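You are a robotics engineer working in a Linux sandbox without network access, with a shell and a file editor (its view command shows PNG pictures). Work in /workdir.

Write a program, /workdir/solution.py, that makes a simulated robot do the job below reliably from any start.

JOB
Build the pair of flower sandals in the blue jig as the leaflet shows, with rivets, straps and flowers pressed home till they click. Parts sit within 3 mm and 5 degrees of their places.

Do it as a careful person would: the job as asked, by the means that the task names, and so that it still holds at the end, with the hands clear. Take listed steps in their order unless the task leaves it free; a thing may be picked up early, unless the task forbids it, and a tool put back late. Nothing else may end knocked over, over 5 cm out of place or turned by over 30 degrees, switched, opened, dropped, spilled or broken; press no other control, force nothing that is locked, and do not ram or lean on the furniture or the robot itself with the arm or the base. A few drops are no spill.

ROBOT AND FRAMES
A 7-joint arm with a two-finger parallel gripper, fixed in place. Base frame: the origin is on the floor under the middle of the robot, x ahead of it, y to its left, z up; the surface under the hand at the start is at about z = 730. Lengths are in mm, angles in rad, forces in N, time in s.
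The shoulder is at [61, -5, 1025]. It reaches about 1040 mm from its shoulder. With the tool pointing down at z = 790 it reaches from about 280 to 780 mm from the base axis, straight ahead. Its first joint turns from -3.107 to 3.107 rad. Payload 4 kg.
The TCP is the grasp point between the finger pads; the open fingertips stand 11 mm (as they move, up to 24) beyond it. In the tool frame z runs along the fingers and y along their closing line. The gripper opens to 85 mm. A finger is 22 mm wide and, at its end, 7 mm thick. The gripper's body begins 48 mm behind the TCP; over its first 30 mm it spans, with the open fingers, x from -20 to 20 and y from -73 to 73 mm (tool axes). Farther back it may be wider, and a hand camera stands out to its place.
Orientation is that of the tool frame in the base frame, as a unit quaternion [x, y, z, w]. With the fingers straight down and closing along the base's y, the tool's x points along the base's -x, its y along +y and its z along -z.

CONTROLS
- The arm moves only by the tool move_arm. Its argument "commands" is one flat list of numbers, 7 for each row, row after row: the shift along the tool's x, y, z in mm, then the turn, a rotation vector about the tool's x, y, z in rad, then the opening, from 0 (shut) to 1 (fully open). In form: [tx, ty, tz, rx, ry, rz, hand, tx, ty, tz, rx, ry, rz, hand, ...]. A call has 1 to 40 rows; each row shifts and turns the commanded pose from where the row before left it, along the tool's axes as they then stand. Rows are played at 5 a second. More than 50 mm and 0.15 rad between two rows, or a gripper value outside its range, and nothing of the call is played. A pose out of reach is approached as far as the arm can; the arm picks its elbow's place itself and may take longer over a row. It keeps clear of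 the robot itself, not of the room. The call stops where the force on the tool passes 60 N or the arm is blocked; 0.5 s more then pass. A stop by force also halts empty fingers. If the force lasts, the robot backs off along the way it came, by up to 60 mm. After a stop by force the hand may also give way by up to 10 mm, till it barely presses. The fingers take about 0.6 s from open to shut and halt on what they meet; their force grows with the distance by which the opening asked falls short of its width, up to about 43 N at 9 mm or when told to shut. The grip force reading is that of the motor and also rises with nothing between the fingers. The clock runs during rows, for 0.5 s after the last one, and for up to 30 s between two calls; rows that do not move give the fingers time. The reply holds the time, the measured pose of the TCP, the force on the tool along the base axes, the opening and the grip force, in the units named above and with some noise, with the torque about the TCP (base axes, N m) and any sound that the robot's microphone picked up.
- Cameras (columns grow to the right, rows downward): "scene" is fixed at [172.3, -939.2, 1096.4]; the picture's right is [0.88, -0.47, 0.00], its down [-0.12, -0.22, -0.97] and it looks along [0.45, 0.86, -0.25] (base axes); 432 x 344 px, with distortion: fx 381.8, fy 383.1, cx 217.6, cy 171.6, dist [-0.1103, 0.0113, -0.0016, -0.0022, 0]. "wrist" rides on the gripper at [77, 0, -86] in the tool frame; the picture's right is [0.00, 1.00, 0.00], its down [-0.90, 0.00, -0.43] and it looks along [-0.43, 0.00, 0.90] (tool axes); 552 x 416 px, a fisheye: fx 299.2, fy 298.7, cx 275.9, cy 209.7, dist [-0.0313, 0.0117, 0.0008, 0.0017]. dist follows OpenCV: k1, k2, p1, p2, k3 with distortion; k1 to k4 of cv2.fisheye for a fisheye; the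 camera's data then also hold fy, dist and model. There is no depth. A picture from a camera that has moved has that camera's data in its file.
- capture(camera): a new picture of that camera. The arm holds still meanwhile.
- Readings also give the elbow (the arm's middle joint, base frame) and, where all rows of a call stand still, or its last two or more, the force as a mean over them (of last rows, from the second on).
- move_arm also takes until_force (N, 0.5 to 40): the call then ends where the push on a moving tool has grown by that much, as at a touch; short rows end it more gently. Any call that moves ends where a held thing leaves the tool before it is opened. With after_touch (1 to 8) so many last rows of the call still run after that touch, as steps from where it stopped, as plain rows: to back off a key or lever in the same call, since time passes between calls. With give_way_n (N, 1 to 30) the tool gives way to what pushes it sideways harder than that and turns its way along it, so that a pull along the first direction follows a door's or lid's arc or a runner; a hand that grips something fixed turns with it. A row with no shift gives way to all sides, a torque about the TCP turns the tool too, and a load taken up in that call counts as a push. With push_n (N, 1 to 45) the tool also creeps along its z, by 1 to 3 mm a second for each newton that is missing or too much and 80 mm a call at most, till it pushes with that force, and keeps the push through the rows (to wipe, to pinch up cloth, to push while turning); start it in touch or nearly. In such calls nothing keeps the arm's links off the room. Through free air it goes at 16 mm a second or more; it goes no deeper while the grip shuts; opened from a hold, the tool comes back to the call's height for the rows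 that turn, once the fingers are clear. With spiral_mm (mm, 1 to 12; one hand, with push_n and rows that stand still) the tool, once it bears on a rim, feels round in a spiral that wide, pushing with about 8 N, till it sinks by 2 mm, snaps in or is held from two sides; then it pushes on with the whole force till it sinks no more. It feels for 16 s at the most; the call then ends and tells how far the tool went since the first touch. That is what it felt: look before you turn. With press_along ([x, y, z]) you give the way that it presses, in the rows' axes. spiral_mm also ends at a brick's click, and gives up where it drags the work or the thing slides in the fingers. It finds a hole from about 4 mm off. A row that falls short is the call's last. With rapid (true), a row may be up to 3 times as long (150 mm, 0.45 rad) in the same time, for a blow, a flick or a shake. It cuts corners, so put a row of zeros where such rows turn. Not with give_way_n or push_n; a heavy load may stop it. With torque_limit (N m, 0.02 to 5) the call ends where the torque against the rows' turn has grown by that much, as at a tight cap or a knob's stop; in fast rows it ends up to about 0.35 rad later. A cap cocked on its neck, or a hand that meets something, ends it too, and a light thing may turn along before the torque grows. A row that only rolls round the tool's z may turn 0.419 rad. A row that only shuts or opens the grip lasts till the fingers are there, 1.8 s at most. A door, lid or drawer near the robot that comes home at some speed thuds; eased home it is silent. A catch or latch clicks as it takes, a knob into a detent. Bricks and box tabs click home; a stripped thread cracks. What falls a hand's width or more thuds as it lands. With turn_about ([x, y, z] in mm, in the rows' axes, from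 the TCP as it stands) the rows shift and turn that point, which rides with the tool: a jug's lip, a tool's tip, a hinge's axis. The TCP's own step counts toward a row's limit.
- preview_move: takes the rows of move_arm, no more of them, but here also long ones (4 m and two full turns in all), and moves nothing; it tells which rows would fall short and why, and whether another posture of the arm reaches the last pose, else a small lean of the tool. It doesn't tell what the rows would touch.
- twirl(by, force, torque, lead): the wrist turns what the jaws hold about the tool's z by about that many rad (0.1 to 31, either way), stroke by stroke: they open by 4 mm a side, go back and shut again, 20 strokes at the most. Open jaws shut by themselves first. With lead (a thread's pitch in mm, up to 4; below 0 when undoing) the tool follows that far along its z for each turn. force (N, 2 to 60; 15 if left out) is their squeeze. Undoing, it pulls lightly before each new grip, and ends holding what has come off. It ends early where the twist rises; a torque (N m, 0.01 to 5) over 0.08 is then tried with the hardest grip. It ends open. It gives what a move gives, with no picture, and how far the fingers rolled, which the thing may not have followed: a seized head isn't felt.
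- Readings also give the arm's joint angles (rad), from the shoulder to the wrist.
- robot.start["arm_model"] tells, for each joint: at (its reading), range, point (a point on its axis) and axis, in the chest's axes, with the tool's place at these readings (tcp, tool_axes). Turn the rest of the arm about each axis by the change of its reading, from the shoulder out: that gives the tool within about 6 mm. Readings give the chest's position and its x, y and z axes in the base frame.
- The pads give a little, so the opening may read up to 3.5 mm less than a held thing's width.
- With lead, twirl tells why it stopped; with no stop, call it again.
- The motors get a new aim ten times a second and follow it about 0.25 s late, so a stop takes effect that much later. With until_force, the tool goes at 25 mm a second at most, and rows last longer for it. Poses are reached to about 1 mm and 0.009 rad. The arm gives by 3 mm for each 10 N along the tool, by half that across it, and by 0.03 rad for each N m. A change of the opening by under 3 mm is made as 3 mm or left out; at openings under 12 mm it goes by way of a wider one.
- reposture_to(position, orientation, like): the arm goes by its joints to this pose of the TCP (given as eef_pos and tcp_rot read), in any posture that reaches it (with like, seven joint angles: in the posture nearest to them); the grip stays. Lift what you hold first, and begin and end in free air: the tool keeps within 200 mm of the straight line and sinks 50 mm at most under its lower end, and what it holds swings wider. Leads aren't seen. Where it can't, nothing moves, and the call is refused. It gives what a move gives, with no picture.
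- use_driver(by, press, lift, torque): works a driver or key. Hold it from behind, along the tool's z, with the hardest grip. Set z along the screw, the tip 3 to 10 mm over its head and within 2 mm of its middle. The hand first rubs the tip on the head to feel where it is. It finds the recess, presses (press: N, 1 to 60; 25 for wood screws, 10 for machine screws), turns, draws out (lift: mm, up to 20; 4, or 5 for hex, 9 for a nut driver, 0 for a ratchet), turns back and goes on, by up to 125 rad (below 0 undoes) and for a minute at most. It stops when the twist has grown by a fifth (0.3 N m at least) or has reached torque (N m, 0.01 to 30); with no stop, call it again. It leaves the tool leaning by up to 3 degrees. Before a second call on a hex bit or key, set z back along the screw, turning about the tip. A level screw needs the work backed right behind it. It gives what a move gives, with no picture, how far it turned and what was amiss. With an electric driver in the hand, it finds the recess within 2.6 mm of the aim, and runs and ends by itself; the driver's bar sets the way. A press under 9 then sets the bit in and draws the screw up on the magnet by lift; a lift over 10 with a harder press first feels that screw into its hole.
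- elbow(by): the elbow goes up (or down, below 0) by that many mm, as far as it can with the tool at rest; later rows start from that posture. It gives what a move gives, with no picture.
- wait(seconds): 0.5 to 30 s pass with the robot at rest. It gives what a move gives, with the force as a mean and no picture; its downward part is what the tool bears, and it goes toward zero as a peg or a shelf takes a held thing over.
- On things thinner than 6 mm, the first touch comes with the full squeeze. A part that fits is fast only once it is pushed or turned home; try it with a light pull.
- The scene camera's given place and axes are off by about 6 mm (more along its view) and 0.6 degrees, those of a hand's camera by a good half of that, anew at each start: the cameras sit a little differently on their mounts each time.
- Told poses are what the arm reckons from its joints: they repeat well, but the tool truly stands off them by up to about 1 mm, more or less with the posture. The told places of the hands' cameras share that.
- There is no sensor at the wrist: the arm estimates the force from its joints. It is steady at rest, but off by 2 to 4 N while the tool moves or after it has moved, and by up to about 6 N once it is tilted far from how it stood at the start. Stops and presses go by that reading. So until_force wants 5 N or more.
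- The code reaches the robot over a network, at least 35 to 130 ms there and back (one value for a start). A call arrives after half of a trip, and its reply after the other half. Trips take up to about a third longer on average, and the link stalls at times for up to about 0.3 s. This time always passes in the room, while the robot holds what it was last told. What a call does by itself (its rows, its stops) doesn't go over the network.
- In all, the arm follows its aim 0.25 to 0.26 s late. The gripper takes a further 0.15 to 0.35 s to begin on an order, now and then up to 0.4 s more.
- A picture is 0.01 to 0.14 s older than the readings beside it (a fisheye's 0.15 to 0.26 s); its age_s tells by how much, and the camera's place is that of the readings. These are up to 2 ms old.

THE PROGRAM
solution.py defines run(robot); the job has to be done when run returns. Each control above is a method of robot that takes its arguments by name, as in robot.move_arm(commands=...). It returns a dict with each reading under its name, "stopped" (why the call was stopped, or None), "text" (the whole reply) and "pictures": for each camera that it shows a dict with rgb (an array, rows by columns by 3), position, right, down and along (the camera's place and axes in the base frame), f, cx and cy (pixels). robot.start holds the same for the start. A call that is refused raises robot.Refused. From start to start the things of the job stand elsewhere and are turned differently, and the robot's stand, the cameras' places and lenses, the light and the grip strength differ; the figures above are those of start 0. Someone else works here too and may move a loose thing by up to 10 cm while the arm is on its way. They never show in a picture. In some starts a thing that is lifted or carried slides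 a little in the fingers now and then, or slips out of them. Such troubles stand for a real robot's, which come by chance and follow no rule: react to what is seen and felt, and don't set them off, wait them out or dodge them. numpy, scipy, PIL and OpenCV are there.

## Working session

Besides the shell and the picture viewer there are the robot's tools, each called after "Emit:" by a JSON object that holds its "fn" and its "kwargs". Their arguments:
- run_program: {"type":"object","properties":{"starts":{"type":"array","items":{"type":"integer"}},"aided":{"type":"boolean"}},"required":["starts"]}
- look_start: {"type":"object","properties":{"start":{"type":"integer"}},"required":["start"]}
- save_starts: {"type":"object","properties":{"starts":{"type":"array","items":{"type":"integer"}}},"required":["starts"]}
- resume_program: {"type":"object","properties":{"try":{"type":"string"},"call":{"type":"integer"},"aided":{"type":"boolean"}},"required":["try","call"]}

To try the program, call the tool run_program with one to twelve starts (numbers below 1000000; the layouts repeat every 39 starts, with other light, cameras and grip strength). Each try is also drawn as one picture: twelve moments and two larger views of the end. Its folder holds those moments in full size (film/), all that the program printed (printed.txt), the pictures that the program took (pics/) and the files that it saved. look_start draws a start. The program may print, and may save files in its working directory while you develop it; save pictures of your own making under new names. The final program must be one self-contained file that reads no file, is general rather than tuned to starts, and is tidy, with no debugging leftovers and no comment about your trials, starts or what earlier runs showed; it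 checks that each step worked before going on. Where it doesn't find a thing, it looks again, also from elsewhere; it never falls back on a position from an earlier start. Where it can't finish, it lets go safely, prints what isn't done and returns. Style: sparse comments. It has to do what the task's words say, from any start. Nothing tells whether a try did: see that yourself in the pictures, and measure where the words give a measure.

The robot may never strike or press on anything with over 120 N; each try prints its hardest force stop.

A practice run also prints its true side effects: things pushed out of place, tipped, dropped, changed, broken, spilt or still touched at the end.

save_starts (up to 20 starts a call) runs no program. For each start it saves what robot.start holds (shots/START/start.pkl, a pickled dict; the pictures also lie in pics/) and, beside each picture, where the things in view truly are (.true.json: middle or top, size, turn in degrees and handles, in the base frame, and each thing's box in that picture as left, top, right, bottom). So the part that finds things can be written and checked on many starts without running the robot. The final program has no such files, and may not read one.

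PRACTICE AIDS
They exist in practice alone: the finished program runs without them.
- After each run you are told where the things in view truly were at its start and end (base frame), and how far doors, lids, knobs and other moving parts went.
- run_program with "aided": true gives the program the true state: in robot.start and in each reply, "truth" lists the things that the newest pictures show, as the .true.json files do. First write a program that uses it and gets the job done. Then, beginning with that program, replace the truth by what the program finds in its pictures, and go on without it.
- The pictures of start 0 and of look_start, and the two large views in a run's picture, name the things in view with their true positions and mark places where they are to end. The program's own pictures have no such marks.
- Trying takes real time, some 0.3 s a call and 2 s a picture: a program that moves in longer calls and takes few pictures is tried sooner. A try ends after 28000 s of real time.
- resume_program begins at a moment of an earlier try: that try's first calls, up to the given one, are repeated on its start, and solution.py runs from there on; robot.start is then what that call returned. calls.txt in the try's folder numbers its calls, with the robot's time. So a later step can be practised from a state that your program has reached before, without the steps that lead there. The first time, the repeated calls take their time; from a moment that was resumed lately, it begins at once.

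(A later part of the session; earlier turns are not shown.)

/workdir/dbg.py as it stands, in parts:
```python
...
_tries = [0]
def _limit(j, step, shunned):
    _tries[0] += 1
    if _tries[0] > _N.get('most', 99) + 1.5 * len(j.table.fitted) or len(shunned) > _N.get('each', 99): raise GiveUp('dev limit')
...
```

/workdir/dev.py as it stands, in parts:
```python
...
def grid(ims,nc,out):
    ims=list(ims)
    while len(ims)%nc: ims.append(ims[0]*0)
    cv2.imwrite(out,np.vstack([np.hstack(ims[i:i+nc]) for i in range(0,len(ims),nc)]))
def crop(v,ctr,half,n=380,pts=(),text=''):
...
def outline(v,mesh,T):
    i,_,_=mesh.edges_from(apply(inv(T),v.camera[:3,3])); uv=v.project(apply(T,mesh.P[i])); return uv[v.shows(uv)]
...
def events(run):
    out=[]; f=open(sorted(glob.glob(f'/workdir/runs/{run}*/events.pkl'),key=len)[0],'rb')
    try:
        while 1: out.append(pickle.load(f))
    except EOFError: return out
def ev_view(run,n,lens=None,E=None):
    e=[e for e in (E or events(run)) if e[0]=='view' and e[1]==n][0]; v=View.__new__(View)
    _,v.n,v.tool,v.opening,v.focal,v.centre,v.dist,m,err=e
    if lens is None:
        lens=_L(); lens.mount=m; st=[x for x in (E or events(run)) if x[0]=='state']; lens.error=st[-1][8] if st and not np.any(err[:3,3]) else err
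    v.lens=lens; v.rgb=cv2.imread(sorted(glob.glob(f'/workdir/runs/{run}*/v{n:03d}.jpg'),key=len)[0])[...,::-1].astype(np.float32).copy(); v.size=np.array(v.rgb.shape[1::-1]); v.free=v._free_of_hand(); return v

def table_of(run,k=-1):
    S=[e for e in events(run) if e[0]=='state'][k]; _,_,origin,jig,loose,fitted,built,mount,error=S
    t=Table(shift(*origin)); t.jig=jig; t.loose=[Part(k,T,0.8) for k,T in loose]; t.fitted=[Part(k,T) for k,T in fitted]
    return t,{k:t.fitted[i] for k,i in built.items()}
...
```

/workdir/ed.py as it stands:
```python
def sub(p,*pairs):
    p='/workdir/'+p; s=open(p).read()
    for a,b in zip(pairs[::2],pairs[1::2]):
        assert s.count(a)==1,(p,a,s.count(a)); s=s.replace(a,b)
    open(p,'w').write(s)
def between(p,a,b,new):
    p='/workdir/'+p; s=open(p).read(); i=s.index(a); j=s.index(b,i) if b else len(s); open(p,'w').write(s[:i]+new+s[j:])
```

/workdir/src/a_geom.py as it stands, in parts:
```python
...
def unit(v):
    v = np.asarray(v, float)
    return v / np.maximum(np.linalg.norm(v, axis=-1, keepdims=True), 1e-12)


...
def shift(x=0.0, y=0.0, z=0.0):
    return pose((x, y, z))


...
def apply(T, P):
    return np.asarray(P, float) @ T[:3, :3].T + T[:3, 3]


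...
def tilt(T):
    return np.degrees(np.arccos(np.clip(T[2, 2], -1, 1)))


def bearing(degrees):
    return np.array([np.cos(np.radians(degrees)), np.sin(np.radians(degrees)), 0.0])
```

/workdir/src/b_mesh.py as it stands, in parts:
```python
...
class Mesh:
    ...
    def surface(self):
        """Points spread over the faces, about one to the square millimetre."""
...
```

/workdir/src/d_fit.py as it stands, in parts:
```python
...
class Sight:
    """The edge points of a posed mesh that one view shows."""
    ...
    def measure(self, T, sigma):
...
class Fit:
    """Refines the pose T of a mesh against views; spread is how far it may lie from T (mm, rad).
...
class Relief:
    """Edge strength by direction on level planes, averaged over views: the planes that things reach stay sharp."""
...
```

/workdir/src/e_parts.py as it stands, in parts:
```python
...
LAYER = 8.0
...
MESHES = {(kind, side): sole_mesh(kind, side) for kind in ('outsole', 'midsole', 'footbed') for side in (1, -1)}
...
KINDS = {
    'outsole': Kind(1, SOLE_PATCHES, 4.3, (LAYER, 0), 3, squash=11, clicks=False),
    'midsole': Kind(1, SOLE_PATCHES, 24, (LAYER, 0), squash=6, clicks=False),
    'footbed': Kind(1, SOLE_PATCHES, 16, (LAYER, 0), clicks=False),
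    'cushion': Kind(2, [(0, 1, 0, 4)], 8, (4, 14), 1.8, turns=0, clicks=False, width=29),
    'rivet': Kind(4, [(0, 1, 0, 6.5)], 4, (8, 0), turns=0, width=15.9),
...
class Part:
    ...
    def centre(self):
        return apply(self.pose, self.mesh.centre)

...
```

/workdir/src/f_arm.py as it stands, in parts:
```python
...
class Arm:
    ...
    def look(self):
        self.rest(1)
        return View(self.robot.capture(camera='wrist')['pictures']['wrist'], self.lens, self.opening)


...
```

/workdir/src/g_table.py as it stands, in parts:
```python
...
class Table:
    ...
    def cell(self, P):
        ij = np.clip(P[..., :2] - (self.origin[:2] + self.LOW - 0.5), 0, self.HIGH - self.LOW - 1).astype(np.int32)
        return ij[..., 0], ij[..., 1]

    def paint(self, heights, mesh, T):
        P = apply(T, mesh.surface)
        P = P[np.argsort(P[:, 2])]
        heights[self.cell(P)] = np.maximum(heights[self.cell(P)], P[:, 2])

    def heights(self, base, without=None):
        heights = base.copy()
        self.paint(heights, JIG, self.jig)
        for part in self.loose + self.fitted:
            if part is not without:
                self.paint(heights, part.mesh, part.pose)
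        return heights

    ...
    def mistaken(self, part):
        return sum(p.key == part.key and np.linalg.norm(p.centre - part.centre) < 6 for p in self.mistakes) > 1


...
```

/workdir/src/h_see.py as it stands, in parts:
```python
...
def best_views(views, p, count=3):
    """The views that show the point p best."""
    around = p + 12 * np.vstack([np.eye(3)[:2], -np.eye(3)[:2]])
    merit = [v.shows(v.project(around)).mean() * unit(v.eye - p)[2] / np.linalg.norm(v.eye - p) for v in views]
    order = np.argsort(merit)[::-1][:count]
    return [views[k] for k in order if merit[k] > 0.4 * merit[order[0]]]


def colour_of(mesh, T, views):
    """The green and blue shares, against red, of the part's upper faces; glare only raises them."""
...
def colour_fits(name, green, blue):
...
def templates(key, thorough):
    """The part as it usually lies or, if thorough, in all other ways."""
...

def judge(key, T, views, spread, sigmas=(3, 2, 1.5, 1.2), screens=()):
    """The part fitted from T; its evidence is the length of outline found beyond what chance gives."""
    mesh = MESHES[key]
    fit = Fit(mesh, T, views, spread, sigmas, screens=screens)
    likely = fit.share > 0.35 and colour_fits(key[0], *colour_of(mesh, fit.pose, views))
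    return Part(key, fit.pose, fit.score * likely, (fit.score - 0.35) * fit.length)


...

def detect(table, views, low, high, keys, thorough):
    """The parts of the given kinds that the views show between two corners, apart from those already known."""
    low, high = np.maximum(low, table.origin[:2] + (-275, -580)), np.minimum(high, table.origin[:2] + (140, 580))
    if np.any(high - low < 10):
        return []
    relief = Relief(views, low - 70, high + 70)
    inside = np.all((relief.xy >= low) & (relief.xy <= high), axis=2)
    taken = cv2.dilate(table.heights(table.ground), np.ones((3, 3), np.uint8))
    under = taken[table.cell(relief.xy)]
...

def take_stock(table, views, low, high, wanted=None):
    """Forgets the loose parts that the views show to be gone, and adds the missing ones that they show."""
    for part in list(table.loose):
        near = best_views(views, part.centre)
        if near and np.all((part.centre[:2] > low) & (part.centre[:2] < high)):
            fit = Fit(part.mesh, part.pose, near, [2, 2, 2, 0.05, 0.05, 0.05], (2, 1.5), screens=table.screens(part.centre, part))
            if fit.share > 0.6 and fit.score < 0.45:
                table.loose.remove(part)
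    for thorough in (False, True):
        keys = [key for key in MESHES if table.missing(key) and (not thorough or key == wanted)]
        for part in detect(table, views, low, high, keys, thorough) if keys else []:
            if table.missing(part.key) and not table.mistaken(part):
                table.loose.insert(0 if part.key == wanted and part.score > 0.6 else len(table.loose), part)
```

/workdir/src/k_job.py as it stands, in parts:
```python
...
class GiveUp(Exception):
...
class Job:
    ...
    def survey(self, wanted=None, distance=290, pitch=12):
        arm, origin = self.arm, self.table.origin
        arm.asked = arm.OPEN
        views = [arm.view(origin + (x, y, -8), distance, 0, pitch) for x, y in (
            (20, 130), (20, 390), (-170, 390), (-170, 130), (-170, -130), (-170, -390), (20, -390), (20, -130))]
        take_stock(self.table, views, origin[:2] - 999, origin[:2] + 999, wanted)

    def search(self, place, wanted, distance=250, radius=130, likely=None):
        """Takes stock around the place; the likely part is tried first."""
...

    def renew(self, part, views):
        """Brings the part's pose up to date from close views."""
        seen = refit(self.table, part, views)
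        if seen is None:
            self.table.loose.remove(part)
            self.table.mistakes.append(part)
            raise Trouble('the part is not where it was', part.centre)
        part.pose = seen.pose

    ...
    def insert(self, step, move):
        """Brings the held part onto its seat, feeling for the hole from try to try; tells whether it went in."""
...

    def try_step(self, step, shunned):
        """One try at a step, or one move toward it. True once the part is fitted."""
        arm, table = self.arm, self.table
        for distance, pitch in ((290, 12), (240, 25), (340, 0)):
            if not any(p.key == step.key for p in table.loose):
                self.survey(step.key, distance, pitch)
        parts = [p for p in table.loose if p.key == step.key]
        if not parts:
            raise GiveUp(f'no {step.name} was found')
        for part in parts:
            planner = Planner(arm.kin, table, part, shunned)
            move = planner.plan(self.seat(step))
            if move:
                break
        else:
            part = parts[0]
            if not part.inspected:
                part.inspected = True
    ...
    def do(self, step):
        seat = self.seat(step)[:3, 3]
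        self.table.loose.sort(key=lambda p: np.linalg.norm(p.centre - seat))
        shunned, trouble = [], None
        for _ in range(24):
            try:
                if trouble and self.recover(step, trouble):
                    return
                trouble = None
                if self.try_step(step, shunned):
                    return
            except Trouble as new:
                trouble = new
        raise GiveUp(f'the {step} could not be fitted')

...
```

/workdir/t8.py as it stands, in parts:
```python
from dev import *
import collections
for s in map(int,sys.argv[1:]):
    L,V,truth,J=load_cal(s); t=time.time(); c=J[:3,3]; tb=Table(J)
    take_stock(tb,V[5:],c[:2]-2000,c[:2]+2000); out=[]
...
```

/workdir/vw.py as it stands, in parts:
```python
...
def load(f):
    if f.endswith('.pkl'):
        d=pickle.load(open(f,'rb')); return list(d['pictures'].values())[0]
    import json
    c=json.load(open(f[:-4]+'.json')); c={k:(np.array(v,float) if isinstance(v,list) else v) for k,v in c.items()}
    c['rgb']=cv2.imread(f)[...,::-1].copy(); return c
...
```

```bash
cd /workdir && for s in 20 21 23 24 25 27 28; do echo "=== $s"; grep -n -E "TROUBLE|NOT SEEN|stock|REPLAN|PUT BACK|DRAG|REFIND" runs/030_start$s/log.txt | cut -c1-260 | awk 'NR>1'; done
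```

```text
=== 20
7:  82 c51   refit v16 ('outsole', 1) NOT SEEN 
8:  82 c51  TROUBLE the part is not where it was [735. 275. 755.]
9:  93 c62 stock v17 ('outsole', 1) gone [] new ["('outsole', 1) [691. 303. 756.] t2 0.76"] missing []
59: 209 c163 stock v37 ('footbed', 1) gone [] new [] missing []
61: 209 c163  DRAG ('footbed', 1) [722.3 507.5 774.4] yaw 30 pitch 25 [ -65.  -112.6    0. ]
64: 235 c179 stock v40 ('footbed', 1) gone [] new ["('footbed', 1) [722. 511. 744.] t1 0.82"] missing []
65: 244 c188 stock v43 ('footbed', 1) gone [] new [] missing []
67: 244 c188  DRAG ('footbed', 1) [722.9 508.1 774.4] yaw 30 pitch 25 [ -65.  -112.6    0. ]
70: 271 c204 stock v46 ('footbed', 1) gone [] new ["('footbed', 1) [721. 511. 744.] t1 0.81"] missing []
71: 280 c213 stock v49 ('footbed', 1) gone [] new [] missing []
73: 280 c213  DRAG ('footbed', 1) [722.4 508.2 774.6] yaw 30 pitch 25 [ -65.  -112.6    0. ]
76: 307 c229 stock v52 ('footbed', 1) gone [] new ["('footbed', 1) [659. 405. 744.] t1 0.85"] missing []
=== 21
127: 342 c275   refit v55 ('rivet', 0) NOT SEEN 
128: 342 c275  TROUBLE the part is not where it was [426.  -6. 742.]
129: 354 c286 stock v56 ('rivet', 0) gone [] new ["('rivet', 0) [468.  77. 743.] t1 0.83"] missing []
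239: 655 c526   refit v90 ('instep strap', 0) NOT SEEN 
240: 655 c526  TROUBLE the part is not where it was [ 539. -290.  761.]
241: 668 c537 stock v91 ('instep strap', 0) gone [] new ["('instep strap', 0) [ 529. -307.  747.] t87 0.73"] missing []
=== 23
226: 640 c492  PUT BACK
229: 653 c502   refit v83 ('instep strap', 0) NOT SEEN 
230: 653 c502  TROUBLE the part is not where it was [ 601. -129.  763.]
231: 666 c513 stock v84 ('instep strap', 0) gone [] new ["('instep strap', 0) [ 619. -116.  747.] t88 0.78"] missing []
259: 752 c575  TROUBLE the part left the fingers [542. -30. 826.]
261: 778 c590 stock v96 ('toe strap', 0) gone [] new ["('toe strap', 0) [527. -17. 753.] t92 0.52"] missing []
285: 870 c656 stock v106 ('toe strap', 0) gone [] new [] missing []
286: 870 c656   refit v108 ('toe strap', 0) NOT SEEN 
287: 870 c656  TROUBLE the part is not where it was [527. -17. 753.]
289: 893 c671 stock v109 ('toe strap', 0) gone [] new ["('toe strap', 0) [539. -14. 759.] t77 0.50"] missing []
290: 904 c680 stock v112 ('toe strap', 0) gone [] new [] missing []
293: 916 c686   refit v116 ('toe strap', 0) NOT SEEN 
294: 916 c686  TROUBLE the part is not where it was [540. -15. 759.]
295: 930 c697 stock v117 ('toe strap', 0) gone [] new ["('toe strap', 0) [526. -17. 752.] t88 0.54"] missing []
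296: 941 c706 stock v120 ('toe strap', 0) gone [] new [] missing []
297: 941 c706   refit v122 ('toe strap', 0) NOT SEEN 
298: 941 c706  TROUBLE the part is not where it was [526. -17. 752.]
299: 954 c717 stock v123 ('toe strap', 0) gone [] new ["('toe strap', 0) [641.  77. 805.] t49 0.56"] missing []
300: 969 c726 stock v126 ('toe strap', 0) gone [(('toe strap', 0), array([641.,  77., 805.]))] new [] missing [('toe strap', 0)]
301:1001 c750 stock v129 ('toe strap', 0) gone [] new ["('toe strap', 0) [537. -16. 760.] t79 0.57"] missing []
302:1017 c759 stock v137 ('toe strap', 0) gone [] new [] missing []
310:1054 c780   refit v143 ('toe strap', 0) NOT SEEN 
311:1054 c780  TROUBLE the part is not where it was [ 582. -128.  749.]
312:1068 c791 stock v144 ('toe strap', 0) gone [] new ["('toe strap', 0) [ 568. -128.  748.] t87 0.77"] missing []
=== 24
30: 132 c98   REPLAN
31: 141 c107 stock v25 ('midsole', 1) gone [] new [] missing []
149: 436 c357 stock v64 ('rivet', 0) gone [] new [] missing []
233: 692 c542   refit v92 ('instep strap', 0) NOT SEEN 
234: 692 c542  TROUBLE the part is not where it was [ 605. -124.  763.]
235: 704 c553 stock v93 ('instep strap', 0) gone [] new ["('instep strap', 0) [ 594. -141.  747.] t87 0.74"] missing []
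=== 25
198: 544 c443   refit v75 ('instep strap', 0) NOT SEEN 
199: 544 c443  TROUBLE the part is not where it was [437. 285. 745.]
200: 559 c454 stock v76 ('instep strap', 0) gone [] new ["('instep strap', 0) [437. 284. 748.] t86 0.71"] missing []
208: 596 c477   refit v83 ('instep strap', 0) NOT SEEN 
209: 596 c477  TROUBLE the part is not where it was [ 595. -130.  762.]
210: 609 c488 stock v84 ('instep strap', 0) gone [] new ["('instep strap', 0) [ 595. -139.  760.] t1 0.59"] missing []
=== 27
=== 28
55: 206 c149 stock v32 ('footbed', 1) gone [] new [] missing [('instep strap', 0)]
57: 206 c149  DRAG ('footbed', 1) [792.1 565.1 772.5] yaw 30 pitch 45 [-99. -99.   0.]
60: 234 c165 stock v35 ('footbed', 1) gone [] new ["('footbed', 1) [716. 489. 744.] t1 0.91"] missing [('instep strap', 0)]
61: 243 c174 stock v38 ('footbed', 1) gone [] new [] missing [('instep strap', 0)]
63: 243 c174  DRAG ('footbed', 1) [717.3 486.1 774.1] yaw 10 pitch 25 [ -65.  -112.6    0. ]
66: 270 c191 stock v41 ('footbed', 1) gone [] new ["('footbed', 1) [656. 381. 743.] t0 0.91"] missing [('instep strap', 0)]
191: 571 c429  TROUBLE the part left the fingers [599. 160. 781.]
192: 584 c440 stock v80 ('heel strap', 0) gone [] new ["('heel strap', 0) [596. 243. 748.] t51 0.80"] missing [('instep strap', 0)]
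257: 793 c600 stock v100 ('instep strap', 0) gone [] new ["('instep strap', 0) [861.  27. 758.] t15 0.50"] missing []
258: 807 c609 stock v108 ('instep strap', 0) gone [(('instep strap', 0), array([861.,  27., 758.]))] new [] missing [('instep strap', 0)]
259: 841 c633 stock v111 ('instep strap', 0) gone [] new ["('instep strap', 0) [465. 269. 747.] t111 0.70"] missing []
```

```bash
cd /workdir && cat src/i_plan.py
```

```text
# ---------------------------------------------------------------- grasps and regrasps

WIDE_GAP, TIGHT_GAP = 8.0, 4.0


class Grasps:
    """The ways to hold a part: tool poses in its frame, with their widths and how poor each is."""

    def __init__(self, key):
        kind, points = KINDS[key[0]], MESHES[key].surface[::len(MESHES[key].surface) // 1500 + 1]
        spins = range(0, 360, 30) if kind.turns in (0, 6) else (0,)
        rows = []
        for (x, half, low, high), lean in itertools.product(kind.patches, range(-180, 180, 10 if kind.clicks and len(spins) == 1 else 15)):
            patch = box_points((x - half, x + half), (0, 0), (low, high), 9)[::-1]
            span = min(high - low, 14)
            for yaw, slide in itertools.product((0, 180), (0, -4, 4, -8, 8)):
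                base = shift(x, 0, (low + high) / 2) @ turn(EY, lean) @ hand_pose((slide, 0, 0), yaw)
                on_pad, around = apply(inv(base), patch), apply(inv(base), points)
                for depth in np.arange(on_pad[:, 2].min() + 2.5, on_pad[:, 2].max() + 3, span / 6):
                    covered = np.mean((np.abs(on_pad[:, 0]) < 10.5) & (on_pad[:, 2] < depth) & (on_pad[:, 2] > depth - 36))
                    between = around[(np.abs(around[:, 0]) < 11) & (around[:, 2] < depth) & (around[:, 2] > depth - 38), 1]
                    if covered * (high - low) < 2.4 or len(between) < 10:
                        continue
                    width = kind.width or np.ptp(between) + 0.4
                    offset = shift(0, 0 if kind.width else (between.max() + between.min()) / 2, depth - fingertip(width))
                    if width < 66 and not self.fouls(apply(inv(offset), around), width):
                        poor = 2.5 * max(0, 1 - covered * (high - low) / span) ** 2 + (slide / 10) ** 2 + 0.4 * (x != kind.patches[0][0])
                        rows += [(turn(EZ, spin) @ base @ offset, width, poor) for spin in spins]
        self.poses, self.widths, self.poor = (np.array(c) for c in zip(*rows))

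    @staticmethod
    def fouls(P, width):
        x, y, z = np.abs(P[:, 0]), np.abs(P[:, 1]), P[:, 2]
        return np.any((z < -68) | ((z < -42) & (x < -13 - 0.9 * z)) | ((z < fingertip(width) - 40) & (x < 21) & (y > width / 2 - 7)))


grasps_of = functools.cache(Grasps)


@dataclasses.dataclass
class Move:
    """One pick and put. The target is the part's pose at the end: in the jig if final, else on the board."""
    grasp: np.ndarray
    width: float
    gap: float
    target: np.ndarray
    final: bool = False
    rough: bool = False


def spans(Q, cells, shape):
    """The least and greatest y of the points between the pads, for each place of the fingertips on a 2 mm grid."""
    ends = []
    for sign in (-1, 1):
        most = np.full(shape, -999.0)
        np.maximum.at(most, tuple(cells.T), sign * Q[:, 1])
        ends.append(sign * np.maximum.accumulate(ndimage.maximum_filter1d(most, 11, axis=0), axis=1))
    return ends


def pinches(Q):
    """Where the pads can close on the points Q, given in the tool's axes: rows of x, y, depth, width and cost."""
    origin = Q[:, [0, 2]].min(0) - (16, 4)
    cells = ((Q[:, [0, 2]] - origin) / 2).astype(int)
    shape = cells.max(0) + (8, 3)
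    x, depth = np.meshgrid(*(o + 2 * np.arange(n) + d for o, n, d in zip(origin, shape, (1, 2))), indexing='ij')
    whole, left, right = (spans(Q[m], cells[m], shape) for m in (slice(None), Q[:, 1] < 0, Q[:, 1] >= 0))
    rows = []
    for (low, high), allowed, extra in ((whole, True, 0), *((wall, right[0] - left[1] > 25, 0.5) for wall in (left, right))):
        width = high - low
        change = ndimage.maximum_filter(width, (5, 3)) - ndimage.minimum_filter(width, (5, 3))
        good = allowed & (width > 2.5) & (width < 72) & (change < 6) & (depth < origin[1] + 40)
        cost = extra + change / 4 + np.maximum(width - 38, 0) / 15 + (x / 20) ** 2 + np.maximum(0, 3 - (depth - origin[1] - 4) / 7)
        rows.append(np.stack([x, (low + high) / 2, depth, width, cost], -1)[good])
    return np.vstack(rows)


class Planner:
    REGRASP = 4.0

    def __init__(self, kin, table, part, shunned=()):
        self.kin, self.part, self.room, self.shunned = kin, part, Room(table, part), shunned
        self.grasps = grasps_of(part.key)
        self.poor = self.grasps.poor.copy()
        for G in shunned:
            self.poor += 3 * (np.abs(self.grasps.poses[:, :3, :3] - G[:3, :3]).max((1, 2)) < 0.1) * (
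                np.linalg.norm(self.grasps.poses[:, :3, 3] - G[:3, 3], axis=1) < 10)

    def effort(self, T, among, steepest=68, lift=30):
        """What each grasp costs with the part at T (infinite where it can't be had), and the gap that it leaves."""
        cost, gaps = np.full(len(self.poor), np.inf), np.full(len(self.poor), TIGHT_GAP)
        index = np.flatnonzero(among)
        tools = T @ self.grasps.poses[index]
        pitch, roll = np.degrees(np.arccos(np.clip(-tools[:, 2, 2], -1, 1))), np.abs(tools[:, 2, 1])
        keep = (pitch < steepest) & (roll < 0.36)
        index, tools, extra = index[keep], tools[keep], ((pitch / 50) ** 3 + 8 * roll ** 2)[keep]
        if len(index):
            extra += np.maximum(self.kin.postures(tools)[1], self.kin.postures(shift(z=lift) @ tools)[1])
            keep = np.isfinite(extra)
            index, tools, extra = index[keep], tools[keep], extra[keep]
        for k in range(0, len(index), 300):
            i, t, e = index[k:k + 300], tools[k:k + 300], extra[k:k + 300]
            fits = self.room.hand(t, self.grasps.widths[i], TIGHT_GAP) > 0.7
            i, t, e = i[fits], t[fits], e[fits]
            roomy = self.room.hand(t, self.grasps.widths[i], WIDE_GAP + 1) > 0.7
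            cost[i], gaps[i] = e + 0.8 * ~roomy, np.where(roomy, WIDE_GAP, TIGHT_GAP)
        return cost, gaps

    def into_jig(self, goal, among):
        """The cost of each grasp at the goal, and which of the goal's look-alike poses it takes."""
        kind = self.part.kind
        poses = [goal @ turn(EZ, a) for a in np.linspace(0, 360, kind.turns or 12, endpoint=False)]
        costs = []
        for T in poses:
            tools = T @ self.grasps.poses
            facing = tools[:, :3, 0] @ goal[:3, 0]
            cost = self.effort(shift(z=kind.short) @ T, among & ((facing > 0.4) | (len(poses) < 3)), 33)[0]
            costs.append(cost + 12 * (1 + tools[:, 2, 2]) + 0.7 * (1 - facing))
        return np.min(costs, 0), [poses[k] for k in np.argmin(costs, 0)]

    def stages(self, count):
        mesh, table = self.part.mesh, self.room.table
        for xy in self.room.spots(mesh.radius, (self.part.centre + table.origin) / 2, self.kin.shoulder, count):
            for rest, yaw in itertools.product(self.part.kind.rests, range(0, 360, 30)):
                T = shift(*xy, table.board) @ turn(EZ, yaw) @ grounded(mesh, turn(EY, -rest))
                if self.room.part(mesh, T) > -0.5:
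                    yield T

    def plan(self, goal, direct=True):
        """The first move of the cheapest way to the goal, or None."""
        everything = np.ones(len(self.poor), bool)
        here, gaps = self.effort(self.part.pose, everything)
        here += self.poor
        if not np.isfinite(here).any():
            return None
        last, goals = self.into_jig(goal, everything)
        k = np.argmin(here + last)
        best, move = (here + last)[k] if direct else np.inf, Move(self.grasps.poses[k], self.grasps.widths[k], gaps[k], goals[k], True)
        for count in (2, 6):
            if best < self.REGRASP + 1 or (count > 2 and np.isfinite(best)):
                break
            stages = list(self.stages(count))
            if not stages:
                break
            there = np.array([self.effort(T, everything)[0] for T in stages])
            onward = last
            for _ in range(3):
                value = np.min(there + self.poor + onward, 1) + self.REGRASP
                onward = np.minimum(last, np.min(there + value[:, None], 0))
            total = here + there + value[:, None]
            s, k = np.unravel_index(total.argmin(), total.shape)
            if total[s, k] < best:
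                best, move = total[s, k], Move(self.grasps.poses[k], self.grasps.widths[k], gaps[k], stages[s], False)
        return move if np.isfinite(best) else None

    def holds(self):
        """Ways to take the part however it lies, the best for each way of the hand: (cost, grasp, width)."""
        part = self.part
        P = apply(part.pose, part.mesh.surface[::len(part.mesh.surface) // 4000 + 1])
        found = []
        for yaw, pitch in itertools.product(range(0, 360, 10), (-30, -15, -6, 0, 6, 15, 25, 35, 45, 58)):
            base = hand_pose(part.centre, yaw, pitch)
            Q = apply(inv(base), P)
            rows = pinches(Q)
            rows = rows[np.argsort(rows[:, 4])[:400]]
            if not len(rows):
                continue
            tools = np.array([base @ shift(x, y, depth - fingertip(width)) for x, y, depth, width, _ in rows])
            cost = rows[:, 4] + (pitch / 45) ** 2 + np.maximum(self.kin.postures(tools)[1], self.kin.postures(shift(z=30) @ tools)[1])
            index = np.flatnonzero(np.isfinite(cost))
            index = index[self.room.hand(tools[index], rows[index, 3], TIGHT_GAP) > 0.7]
            for k in sorted(index, key=cost.__getitem__)[:1]:
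                G = inv(part.pose) @ tools[k]
                if not Grasps.fouls(apply(inv(tools[k]), P), max(rows[k, 3], 40)):
                    found.append((cost[k] + 2 * sum(apart(G, S)[1] < 25 for S in self.shunned), G, rows[k, 3]))
        return sorted(found, key=lambda hold: hold[0])[:30]

    def set_aside(self, holds):
        """The cheapest move onto the bare board with one of the holds, which leaves the part as level as may be."""
        part, table = self.part, self.room.table
        w, targets, costs = part.to_rest(), [], []
        for xy in self.room.spots(part.mesh.radius, (part.centre + table.origin) / 2, self.kin.shoulder, 3):
            for share, yaw in itertools.product((1, 0.8, 0.6, 0.4, 0), range(0, 360, 30)):
                targets.append(shift(*xy, table.board) @ grounded(part.mesh, turn(EZ, yaw) @ part.turned(share * w)))
                costs.append(((1 - share) * np.linalg.norm(w) / 0.5) ** 2 - min(self.room.part(part.mesh, targets[-1]), 0))
        best, move = np.inf, None
        for cost, G, width in holds if targets else []:
            tools = np.array(targets) @ G
            drop = np.maximum(0, 0.7 - self.room.hand(tools, width, TIGHT_GAP))
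            tools[:, 2, 3] += drop
            total = cost + np.array(costs) + drop / 4 + 3 * (1 + tools[:, 2, 2]) + self.kin.postures(tools)[1]
            k = total.argmin()
            if total[k] < best:
                best, move = total[k], Move(G, width, TIGHT_GAP, shift(z=drop[k]) @ targets[k], rough=True)
        return move

    def ease(self, P):
        """How handy a place is for a part made of the points P."""
        table = self.room.table
        reach = np.linalg.norm(P[:, :2].mean(0) - self.kin.shoulder[:2])
        return (min(self.free[table.cell(P)].min(), 20) / 8 + table.even_under(P)
                - max(0, reach - 600) / 40 - max(0, 380 - reach) / 30)

    def free(self):
        """The distance to the nearest thing that stands on the bench."""
        return cv2.distanceTransform((self.room.heights - self.room.table.ground < 1).astype(np.uint8), cv2.DIST_L2, 5)

    def drag(self):
        """A pose of the shut fingertips on the part and a way to draw it to a handier place, or None."""
        part, table = self.part, self.room.table
        P = apply(part.pose, part.mesh.surface[::len(part.mesh.surface) // 600 + 1])
        sunk, near = np.min(P[:, 2] - table.ground[table.cell(P)]), self.free[table.cell(P)].min()
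        ways = []
        for way in map(bearing, range(0, 360, 15)):
            if np.min(P[:, 2] - table.ground[table.cell(P + 8 * way)]) > sunk - 2.5:
                for length in np.arange(10, 30 + 1.7 * part.mesh.radius, 10):
                    there = P + length * way
                    if self.free[table.cell(there)].min() < min(near, 5) or there[:, 0].mean() < table.origin[0] + BOARD[0] + 30:
                        break
                    ways.append((self.ease(there) - self.ease(P) - length / 150, length * way))
        top = apply(part.pose, part.mesh.V)
        top = top[top[:, 2] > top[:, 2].max() - 1]
        points = (apply(part.pose, [(x, 0, LAYER) for x in (-54, -20, 0, 20, 56)]) if part.key[1]
                  else [top.mean(0), (top.mean(0) + top[top[:, 0].argmin()]) / 2])
        tools, costs = map(np.array, zip(*[
            (hand_pose(p, yaw, pitch) @ shift(x, 0, -fingertip(0)), (pitch / 30) ** 2 + abs(x) / 10 + np.linalg.norm((p - part.centre)[:2]) / (60 if part.key[1] else 1))
            for p in points for yaw in range(0, 360, 10) for pitch in (-30, -15, -6, 0, 6, 15, 25, 35, 45, 55, 62)
            for x in ((-8, 0, 8) if abs(pitch) < 10 else [11 * np.sign(pitch)])]))
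        costs += self.kin.postures(shift(z=15) @ tools)[1]
        for gain, way in sorted(ways, key=lambda w: -w[0])[:40]:
            total = costs + self.kin.postures(shift(*way) @ tools)[1]
            for share in np.linspace(0, 1, 9):
                index = np.flatnonzero(np.isfinite(total))
                total[index[self.room.hand(shift(*share * way) @ tools[index], 0, 0) < 1.5]] = np.inf
            if gain > 0.2 and np.isfinite(total.min()):
                return tools[total.argmin()], way
        return None
```

```bash
cd /workdir && cp -r src src_v4pre && cat > /tmp/e1.py <<'EOF'
import sys; sys.path.insert(0,'/workdir')
from ed import *
sub('src/h_see.py',
'''    likely = fit.share > 0.35 and colour_fits(key[0], *colour_of(mesh, fit.pose, views))
    return Part(key, fit.pose, fit.score * likely, (fit.score - 0.35) * fit.length)
''','''    score = fit.score * (fit.share > 0.35) * (1 if colour_fits(key[0], *colour_of(mesh, fit.pose, views)) else off_colour)
    return Part(key, fit.pose, score, (score - 0.35) * fit.length)
''',
'''def judge(key, T, views, spread, sigmas=(3, 2, 1.5, 1.2), screens=()):''',
'''def judge(key, T, views, spread, sigmas=(3, 2, 1.5, 1.2), screens=(), off_colour=0.7):''')
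between('src/h_see.py','def detect(','def take_stock(','''def spread_out(matches, each):
    """The poses of the best matches in each square of the bench."""
    counts = collections.Counter()
    for _, T in matches:
        square = tuple(T[:2, 3] // 90)
        counts[square] += 1
        if counts[square] <= each:
            yield T


def detect(table, views, low, high, keys, thorough):
    """The parts of the given kinds that the views show between two corners, apart from those already known."""
    low, high = np.maximum(low, table.origin[:2] + (-275, -580)), np.minimum(high, table.origin[:2] + (140, 580))
    if np.any(high - low < 10):
        return []
    relief = Relief(views, low - 70, high + 70)
    inside = np.all((relief.xy >= low) & (relief.xy <= high), axis=2)
    taken = cv2.dilate(table.heights(table.ground), np.ones((3, 3), np.uint8))
    under = taken[table.cell(relief.xy)]
    taken = np.maximum(taken, cv2.erode(table.fixed, np.ones((5, 5), np.uint8)))
    on_board = np.abs(under - table.board) < 1
    floors = [(table.board, on_board), (table.board - 5, ndimage.minimum_filter(under, 9) < table.board - 1)]
    floors += [(z, np.abs(under - z - 1.5) < 3.6) for z in (table.board + LAYER, *(table.origin[2] + LAYER * np.arange(4)))]

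    def has_room(mesh, T, slack):
        P = apply(T, mesh.surface[::len(mesh.surface) // 300 + 1])
        return np.mean(P[:, 2] < taken[table.cell(P)] - slack) < 0.2

    candidates = []
    for key in keys:
        kind, mesh = KINDS[key[0]], MESHES[key]
        matches = [match for template in templates(key, thorough)
                   for floor, allowed in floors + [(table.board + 8, on_board)] * (key[0] == 'cushion')
                   for match in relief.matches(template, floor, allowed & inside, *((0.28, 60) if thorough else (0.4, 4 * kind.count + 4)))
                   if has_room(mesh, match[1], 8)]
        matches.sort(key=lambda m: -m[0])
        spread = [4, 4, 4, 0.2, 0.2, 0.2] if thorough else [4, 4, 3, 0.1, 0.1, 0.2] if kind.turns else [4, 4, 2, 0.03, 0.03, 0.01]
        first = 30 if thorough else 6 * kind.count + 4
        for T in [T for _, T in matches[:first]] + list(spread_out(matches[first:], 8 * thorough)):
            candidates.append(judge(key, T, best_views(views, apply(T, mesh.centre)), spread, off_colour=0.7 * bool(key[1])))
    found = []
    for part in sorted(candidates, key=lambda p: -p.evidence):
        least = 0.48 + 0.09 * (thorough and part.mesh.radius < 20)
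        twin = any(p.key == part.key and np.linalg.norm(p.centre - part.centre) < 9 for p in table.loose + table.fitted + found)
        if part.score > least and not twin and has_room(part.mesh, part.pose, 3):
            found.append(part)
            for d in ((0, 0, 4), (2, 0, 4), (-2, 0, 4), (0, 2, 4), (0, -2, 4)):
                table.paint(taken, part.mesh, shift(*d) @ part.pose)
    return found


''')
EOF
python3 /tmp/e1.py; head -20 src/a_geom.py; grep -n "surface" src/b_mesh.py
```

```text
"""Builds the pair of flower sandals in the jig, guided by the hand camera."""
import contextlib
import copy
import dataclasses
import functools
import itertools

import cv2
import numpy as np
from scipy import ndimage
from scipy.interpolate import CubicSpline
from scipy.optimize import least_squares
from scipy.spatial.transform import Rotation

EX, EY, EZ = np.eye(3)


# ---------------------------------------------------------------- poses

def unit(v):
52:    def surface(self):
```

```bash
cd /workdir && cat > /tmp/e2.py <<'EOF'
import sys; sys.path.insert(0,'/workdir')
from ed import *
sub('src/a_geom.py','import contextlib\n','import collections\nimport contextlib\n')
sub('src/g_table.py','''        return sum(p.key == part.key and np.linalg.norm(p.centre - part.centre) < 6 for p in self.mistakes) > 1
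''','''        """Whether a closer look has too often not found such a part at this place."""
        return sum(p.key == part.key and np.linalg.norm(p.centre - part.centre) < 6 for p in self.mistakes) > (4 if part.score > 0.62 else 1)
''')
sub('src/h_see.py','''                table.loose.remove(part)
    for thorough''','''                table.loose.remove(part)
                table.mistakes.append(part)
    for thorough''')
sub('src/k_job.py','''    def renew(self, part, views):''','''    def hunt(self, key):
        """Looks for a part from afar, then place by place from close by; yields after each look."""
        for distance in (230, 180):
            for farther, pitch in ((60, 12), (10, 25), (110, 0)):
                self.survey(key, distance + farther, pitch)
                yield True
            for y, x in itertools.product(range(-480, 481, 160), (-230, -80, 70)):
                self.search(self.table.origin + (x, y, 0), key, distance, 110)
                yield True

    def renew(self, part, views):''',
'''    def try_step(self, step, shunned):''','''    def try_step(self, step, shunned, hunt):''',
'''        for distance, pitch in ((290, 12), (240, 25), (340, 0)):
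            if not any(p.key == step.key for p in table.loose):
                self.survey(step.key, distance, pitch)
        parts = [p for p in table.loose if p.key == step.key]
        if not parts:
            raise GiveUp(f'no {step.name} was found')
''','''        while not (parts := [p for p in table.loose if p.key == step.key]):
            if not next(hunt, False):
                raise GiveUp(f'no {step.name} was found')
''',
'''        shunned, trouble = [], None
        for _ in range(24):''','''        shunned, hunt, trouble = [], self.hunt(step.key), None
        for _ in range(36):''',
'''self.try_step(step, shunned):''','''self.try_step(step, shunned, hunt):''')
sub('dbg.py','def _limit(j, step, shunned):','def _limit(j, step, shunned, hunt):')
EOF
python3 /tmp/e2.py; grep -n "copy\." src/*.py | head -3; cat > t20.py <<'EOF'
from dev import *
import dev
J=dev.judge; C=[]
def judge2(*a,**k):
    r=J(*a,**k); C.append(r); return r
dev.judge=judge2
def test(run,k,key,p,sets,box=999):
    E=events(run); p=np.array(p,float); t,built=table_of(run,k); t.loose=[q for q in t.loose if q.key!=key]
    for ns in sets:
        V=[ev_view(run,n,None,E) for n in ns]
        for th in (False,True):
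            C.clear(); t0=time.time(); F=detect(t,V,p[:2]-box,p[:2]+box,[key],th)
            print(run,ns,th,'%.0fs'%(time.time()-t0),len(C),'found',[(f.centre.round(),round(tilt(f.pose)),round(f.score,2)) for f in F][:4],'near',sorted([round(c.score,2) for c in C if np.linalg.norm(c.centre-p)<25])[::-1][:8],flush=True)
if __name__=='__main__':
    test('030_start26',-1,('instep strap',0),(304,197,742),(range(7,15),range(151,159),range(159,167)))
EOF
python3 t20.py
```

```text
src/b_mesh.py:62:        mesh, scale = copy.copy(self), np.array([1, share, 1])
030_start26 range(7, 15) False 4s 16 found [(array([ 489., -251.,  747.]), 87, np.float64(0.69))] near []
030_start26 range(7, 15) True 23s 513 found [(array([ 489., -251.,  747.]), 87, np.float64(0.69)), (array([303., 196., 743.]), 70, np.float64(0.53)), (array([681., 469., 763.]), 157, np.float64(0.55)), (array([ 402., -330.,  759.]), 139, np.float64(0.48))] near [np.float64(0.53), np.float64(0.37), np.float64(0.36), np.float64(0.28), np.float64(0.26), np.float64(0.24), np.float64(0.24)]
030_start26 range(151, 159) False 4s 16 found [] near []
030_start26 range(151, 159) True 18s 439 found [(array([301., 450., 766.]), 38, np.float64(0.63)), (array([ 290., -124.,  760.]), 25, np.float64(0.55))] near [np.float64(0.46), np.float64(0.44), np.float64(0.42), np.float64(0.35), np.float64(0.34), np.float64(0.33), np.float64(0.33)]
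030_start26 range(159, 167) False 5s 16 found [(array([695., 411., 760.]), 7, np.float64(0.51)), (array([ 696., -395.,  764.]), 8, np.float64(0.49))] near []
030_start26 range(159, 167) True 21s 341 found [(array([305., 196., 743.]), 61, np.float64(0.58)), (array([698., -30., 760.]), 40, np.float64(0.54)), (array([ 695., -392.,  764.]), 60, np.float64(0.56)), (array([698.,  65., 765.]), 60, np.float64(0.51))] near [np.float64(0.58), np.float64(0.41), np.float64(0.31), np.float64(0.26)]
```

```bash
cd /workdir && cat > t21.py <<'EOF'
from dev import *
run='030_start26'; key=('instep strap',0); p=np.array([304,197,742.])
E=events(run); t,built=table_of(run); t.loose=[q for q in t.loose if q.key!=key]; ims=[]; keep=[]
print(t.origin)
for ns in (range(7,15),range(151,159),range(159,167)):
    V=[ev_view(run,n,None,E) for n in ns]
    F=detect(t,V,p[:2]-999,p[:2]+999,[key],True)
    for f in F[:4]:
        B=best_views(V,f.centre); keep.append((f.pose,[v.n for v in B],f.score))
        v=B[0]; ims.append(crop(v,f.centre,45,300,[(outline(v,f.mesh,f.pose),(255,0,0))],'%.2f n%d %s'%(f.score,len(B),f.centre.round())))
pickle.dump(keep,open('/tmp/keep26.pkl','wb'))
grid(ims,5,'/tmp/m.png')
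EOF
python3 t21.py
```

```text
[570.17   5.46 753.17]
```

View /tmp/m.png

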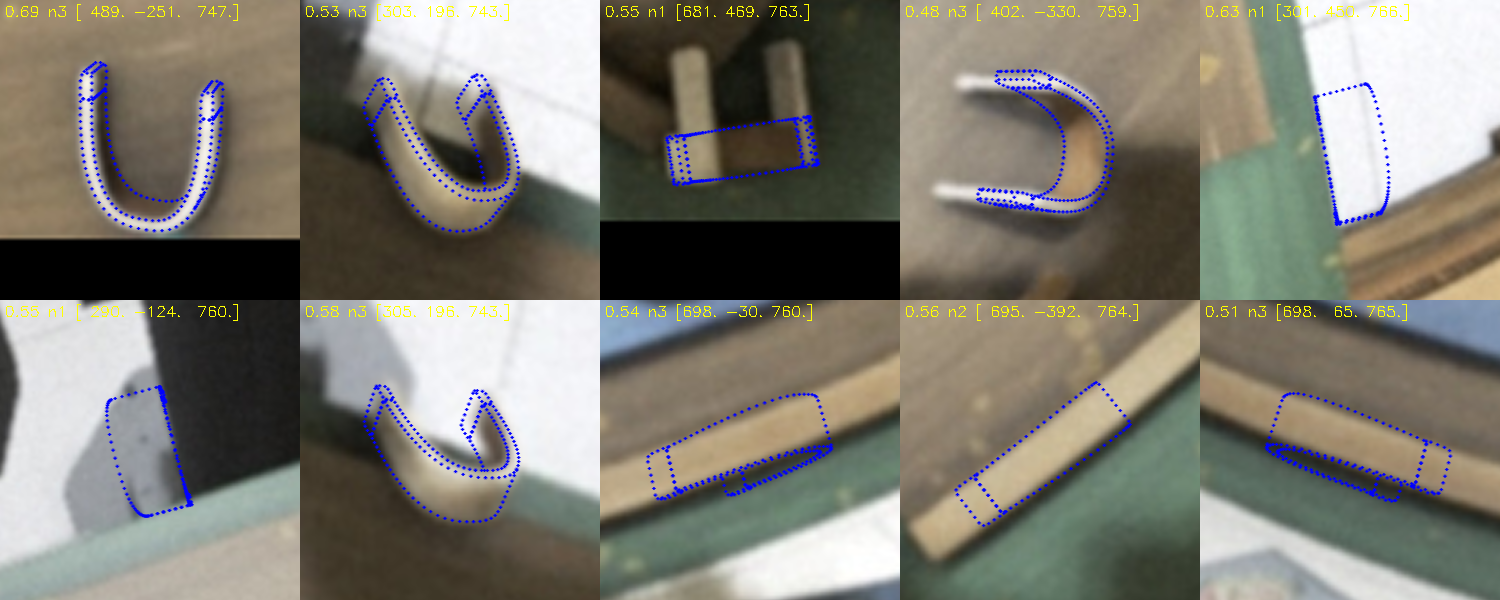

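```bash
cd /workdir && cat > t22.py <<'EOF'
from dev import *
def weakest(mesh,T,views):
    G,M,W=[],[],[]
    for v in views:
        s=Sight(v,mesh,T)
        if len(s.index)>3:
            _,g,_,m=s.measure(T,1.2); G.append(unit(g)); M.append(m); W.append(s.weight)
    G,M,W=np.vstack(G),np.concatenate(M),np.concatenate(W)
    D=np.array([bearing(a) for a in range(0,180,15)]); w=W[:,None]*(G@D.T)**4
    return M@W/W.sum(),(M@w/w.sum(0)).min()
if __name__=='__main__':
    run='030_start26'; key=('instep strap',0); E=events(run)
    for T,ns,sc in pickle.load(open('/tmp/keep26.pkl','rb')):
        print(apply(T,MESHES[key].centre).round(),len(ns),np.array(weakest(MESHES[key],T,[ev_view(run,n,None,E) for n in ns])))
    import collections; R=collections.defaultdict(list)
    for s in range(20,29):
        run=f'030_start{s}'; E=events(run); VV={}
        for e in E:
            if e[0]=='fit' and e[1] in('stock','refit') and e[5]>0:
                V=[VV.setdefault(n,None) or VV.__setitem__(n,ev_view(run,n,None,E)) or VV[n] for n in e[4]]
                a,b=weakest(MESHES[e[2]],e[3],V); R[e[1],e[2][0]].append((round(b,2),round(a,2),s,e[4][0]))
    for k in sorted(R): print(k,len(R[k]),'med %.2f/%.2f'%tuple(np.median(np.array(R[k])[:,:2],0)),' '.join('%.2f/%.2f@%d:%d'%r for r in sorted(R[k])[:7]))
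EOF
python3 t22.py
```

```text
[ 489. -251.  747.] 3 [0.69 0.57]
[303. 196. 743.] 3 [0.53 0.47]
[681. 469. 763.] 1 [0.58 0.51]
[ 402. -330.  759.] 3 [0.48 0.4 ]
[301. 450. 766.] 1 [0.64 0.52]
[ 290. -124.  760.] 1 [0.54 0.32]
[305. 196. 743.] 3 [0.58 0.53]
[698. -30. 760.] 3 [0.53 0.06]
[ 695. -392.  764.] 2 [0.47 0.12]
[698.  65. 765.] 3 [0.5  0.04]
('refit', 'cushion') 16 med 0.80/0.82 0.67/0.74@26:40 0.68/0.71@26:46 0.71/0.77@21:41 0.77/0.78@20:67 0.78/0.78@27:40 0.78/0.79@25:39 0.78/0.82@20:63
('refit', 'flower') 15 med 0.75/0.77 0.69/0.73@21:119 0.71/0.74@27:104 0.72/0.73@20:131 0.72/0.74@20:127 0.73/0.75@23:158 0.73/0.78@28:145 0.74/0.77@25:116
('refit', 'footbed') 21 med 0.84/0.89 0.65/0.78@20:55 0.78/0.83@26:32 0.79/0.85@20:59 0.81/0.84@24:36 0.81/0.89@28:48 0.82/0.84@20:43 0.83/0.84@20:49
('refit', 'heel strap') 22 med 0.65/0.72 0.54/0.64@26:66 0.56/0.67@24:77 0.56/0.71@26:83 0.57/0.68@20:92 0.58/0.71@26:81 0.60/0.67@26:78 0.60/0.68@27:64
('refit', 'instep strap') 34 med 0.53/0.60 0.45/0.51@27:78 0.46/0.54@26:95 0.46/0.58@26:87 0.47/0.53@21:97 0.47/0.54@27:85 0.47/0.57@25:90 0.49/0.53@25:94
('refit', 'midsole') 19 med 0.78/0.80 0.61/0.70@24:23 0.69/0.78@20:28 0.71/0.75@26:27 0.71/0.77@20:33 0.75/0.77@27:27 0.76/0.79@24:25 0.76/0.82@25:27
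('refit', 'outsole') 18 med 0.72/0.82 0.61/0.75@26:19 0.64/0.78@22:19 0.65/0.79@21:19 0.68/0.74@20:20 0.69/0.81@23:19 0.70/0.82@20:24 0.70/0.82@23:15
('refit', 'rivet') 34 med 0.76/0.79 0.61/0.70@20:75 0.68/0.77@27:60 0.69/0.73@25:59 0.71/0.76@25:51 0.72/0.74@20:71 0.73/0.74@26:50 0.73/0.75@20:84
('refit', 'toe strap') 31 med 0.59/0.61 0.46/0.48@21:101 0.47/0.51@27:93 0.47/0.52@23:112 0.49/0.55@20:113 0.49/0.55@21:108 0.51/0.58@28:129 0.51/0.61@23:140
('stock', 'cushion') 18 med 0.79/0.80 0.66/0.71@20:11 0.72/0.74@20:10 0.76/0.76@22:11 0.76/0.77@22:10 0.77/0.77@21:11 0.77/0.78@21:10 0.78/0.78@26:10
('stock', 'flower') 18 med 0.74/0.76 0.63/0.65@20:10 0.66/0.70@27:11 0.68/0.69@20:11 0.69/0.70@22:10 0.69/0.70@26:11 0.70/0.70@22:12 0.70/0.75@21:9
('stock', 'footbed') 23 med 0.82/0.84 0.72/0.74@24:8 0.73/0.73@20:8 0.73/0.76@22:13 0.74/0.74@27:13 0.75/0.77@22:9 0.76/0.79@20:12 0.76/0.79@25:9
('stock', 'heel strap') 19 med 0.58/0.70 0.43/0.58@20:13 0.49/0.61@20:9 0.51/0.52@22:47 0.52/0.64@26:12 0.52/0.65@27:9 0.52/0.66@25:12 0.53/0.70@21:9
('stock', 'instep strap') 48 med 0.21/0.51 0.03/0.50@26:159 0.03/0.50@26:421 0.04/0.48@26:213 0.05/0.49@26:240 0.09/0.48@26:193 0.10/0.46@26:328 0.11/0.46@26:383
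('stock', 'midsole') 19 med 0.78/0.82 0.69/0.74@21:8 0.70/0.73@20:13 0.72/0.74@20:8 0.72/0.76@22:8 0.73/0.76@26:8 0.76/0.79@24:8 0.77/0.80@26:13
('stock', 'outsole') 19 med 0.63/0.73 0.54/0.65@20:14 0.56/0.72@20:7 0.59/0.73@22:14 0.59/0.73@26:7 0.59/0.75@27:7 0.62/0.69@25:7 0.63/0.72@21:14
('stock', 'rivet') 37 med 0.72/0.77 0.55/0.66@26:11 0.57/0.68@24:11 0.62/0.70@25:11 0.62/0.70@26:11 0.64/0.68@26:10 0.64/0.71@20:10 0.67/0.72@22:11
('stock', 'toe strap') 24 med 0.58/0.65 0.47/0.55@23:125 0.48/0.51@23:109 0.50/0.55@23:118 0.51/0.52@23:96 0.52/0.60@20:11 0.55/0.58@23:133 0.55/0.65@25:10
```

```bash
cd /workdir && cat > t23.py <<'EOF'
from dev import *
from t22 import weakest
ims=[]
for d in sorted(glob.glob('runs/0[23][056]_start*')):
    run=d[5:]
    if run[:3] not in ('025','026','030') or run=='030_start26': continue
    E=events(run+'/..//'+run) if 0 else None
    E=[]; f=open(d+'/events.pkl','rb')
    try:
        while 1: E.append(pickle.load(f))
    except EOFError: pass
    for e in E:
        if e[0]=='fit' and e[1]=='refit' and e[5]<0.545:
            V=[ev_view(run,n,None,E) for n in e[4]]; m=MESHES[e[2]]
            f=max((Fit(m,e[3],V,[4,4,3,.15,.15,.15],s) for s in ((3,2,1.5,1.2,1,1),(7,5,3,2,1.5,1.2,1,1))),key=lambda f:f.score)
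            w=weakest(m,f.pose,V)[1]
            ims.append(crop(V[-1],apply(f.pose,m.centre),m.radius+12,215,[(outline(V[-1],m,f.pose)[::2],(255,0,0))],'%s:%d %.2f %.2f/%.2f'%(run[9:],e[4][-1],e[5],f.score,w)))
print(len(ims)); grid(ims[:35],7,'/tmp/m.png')
EOF
python3 t23.py
```

```text
37
```

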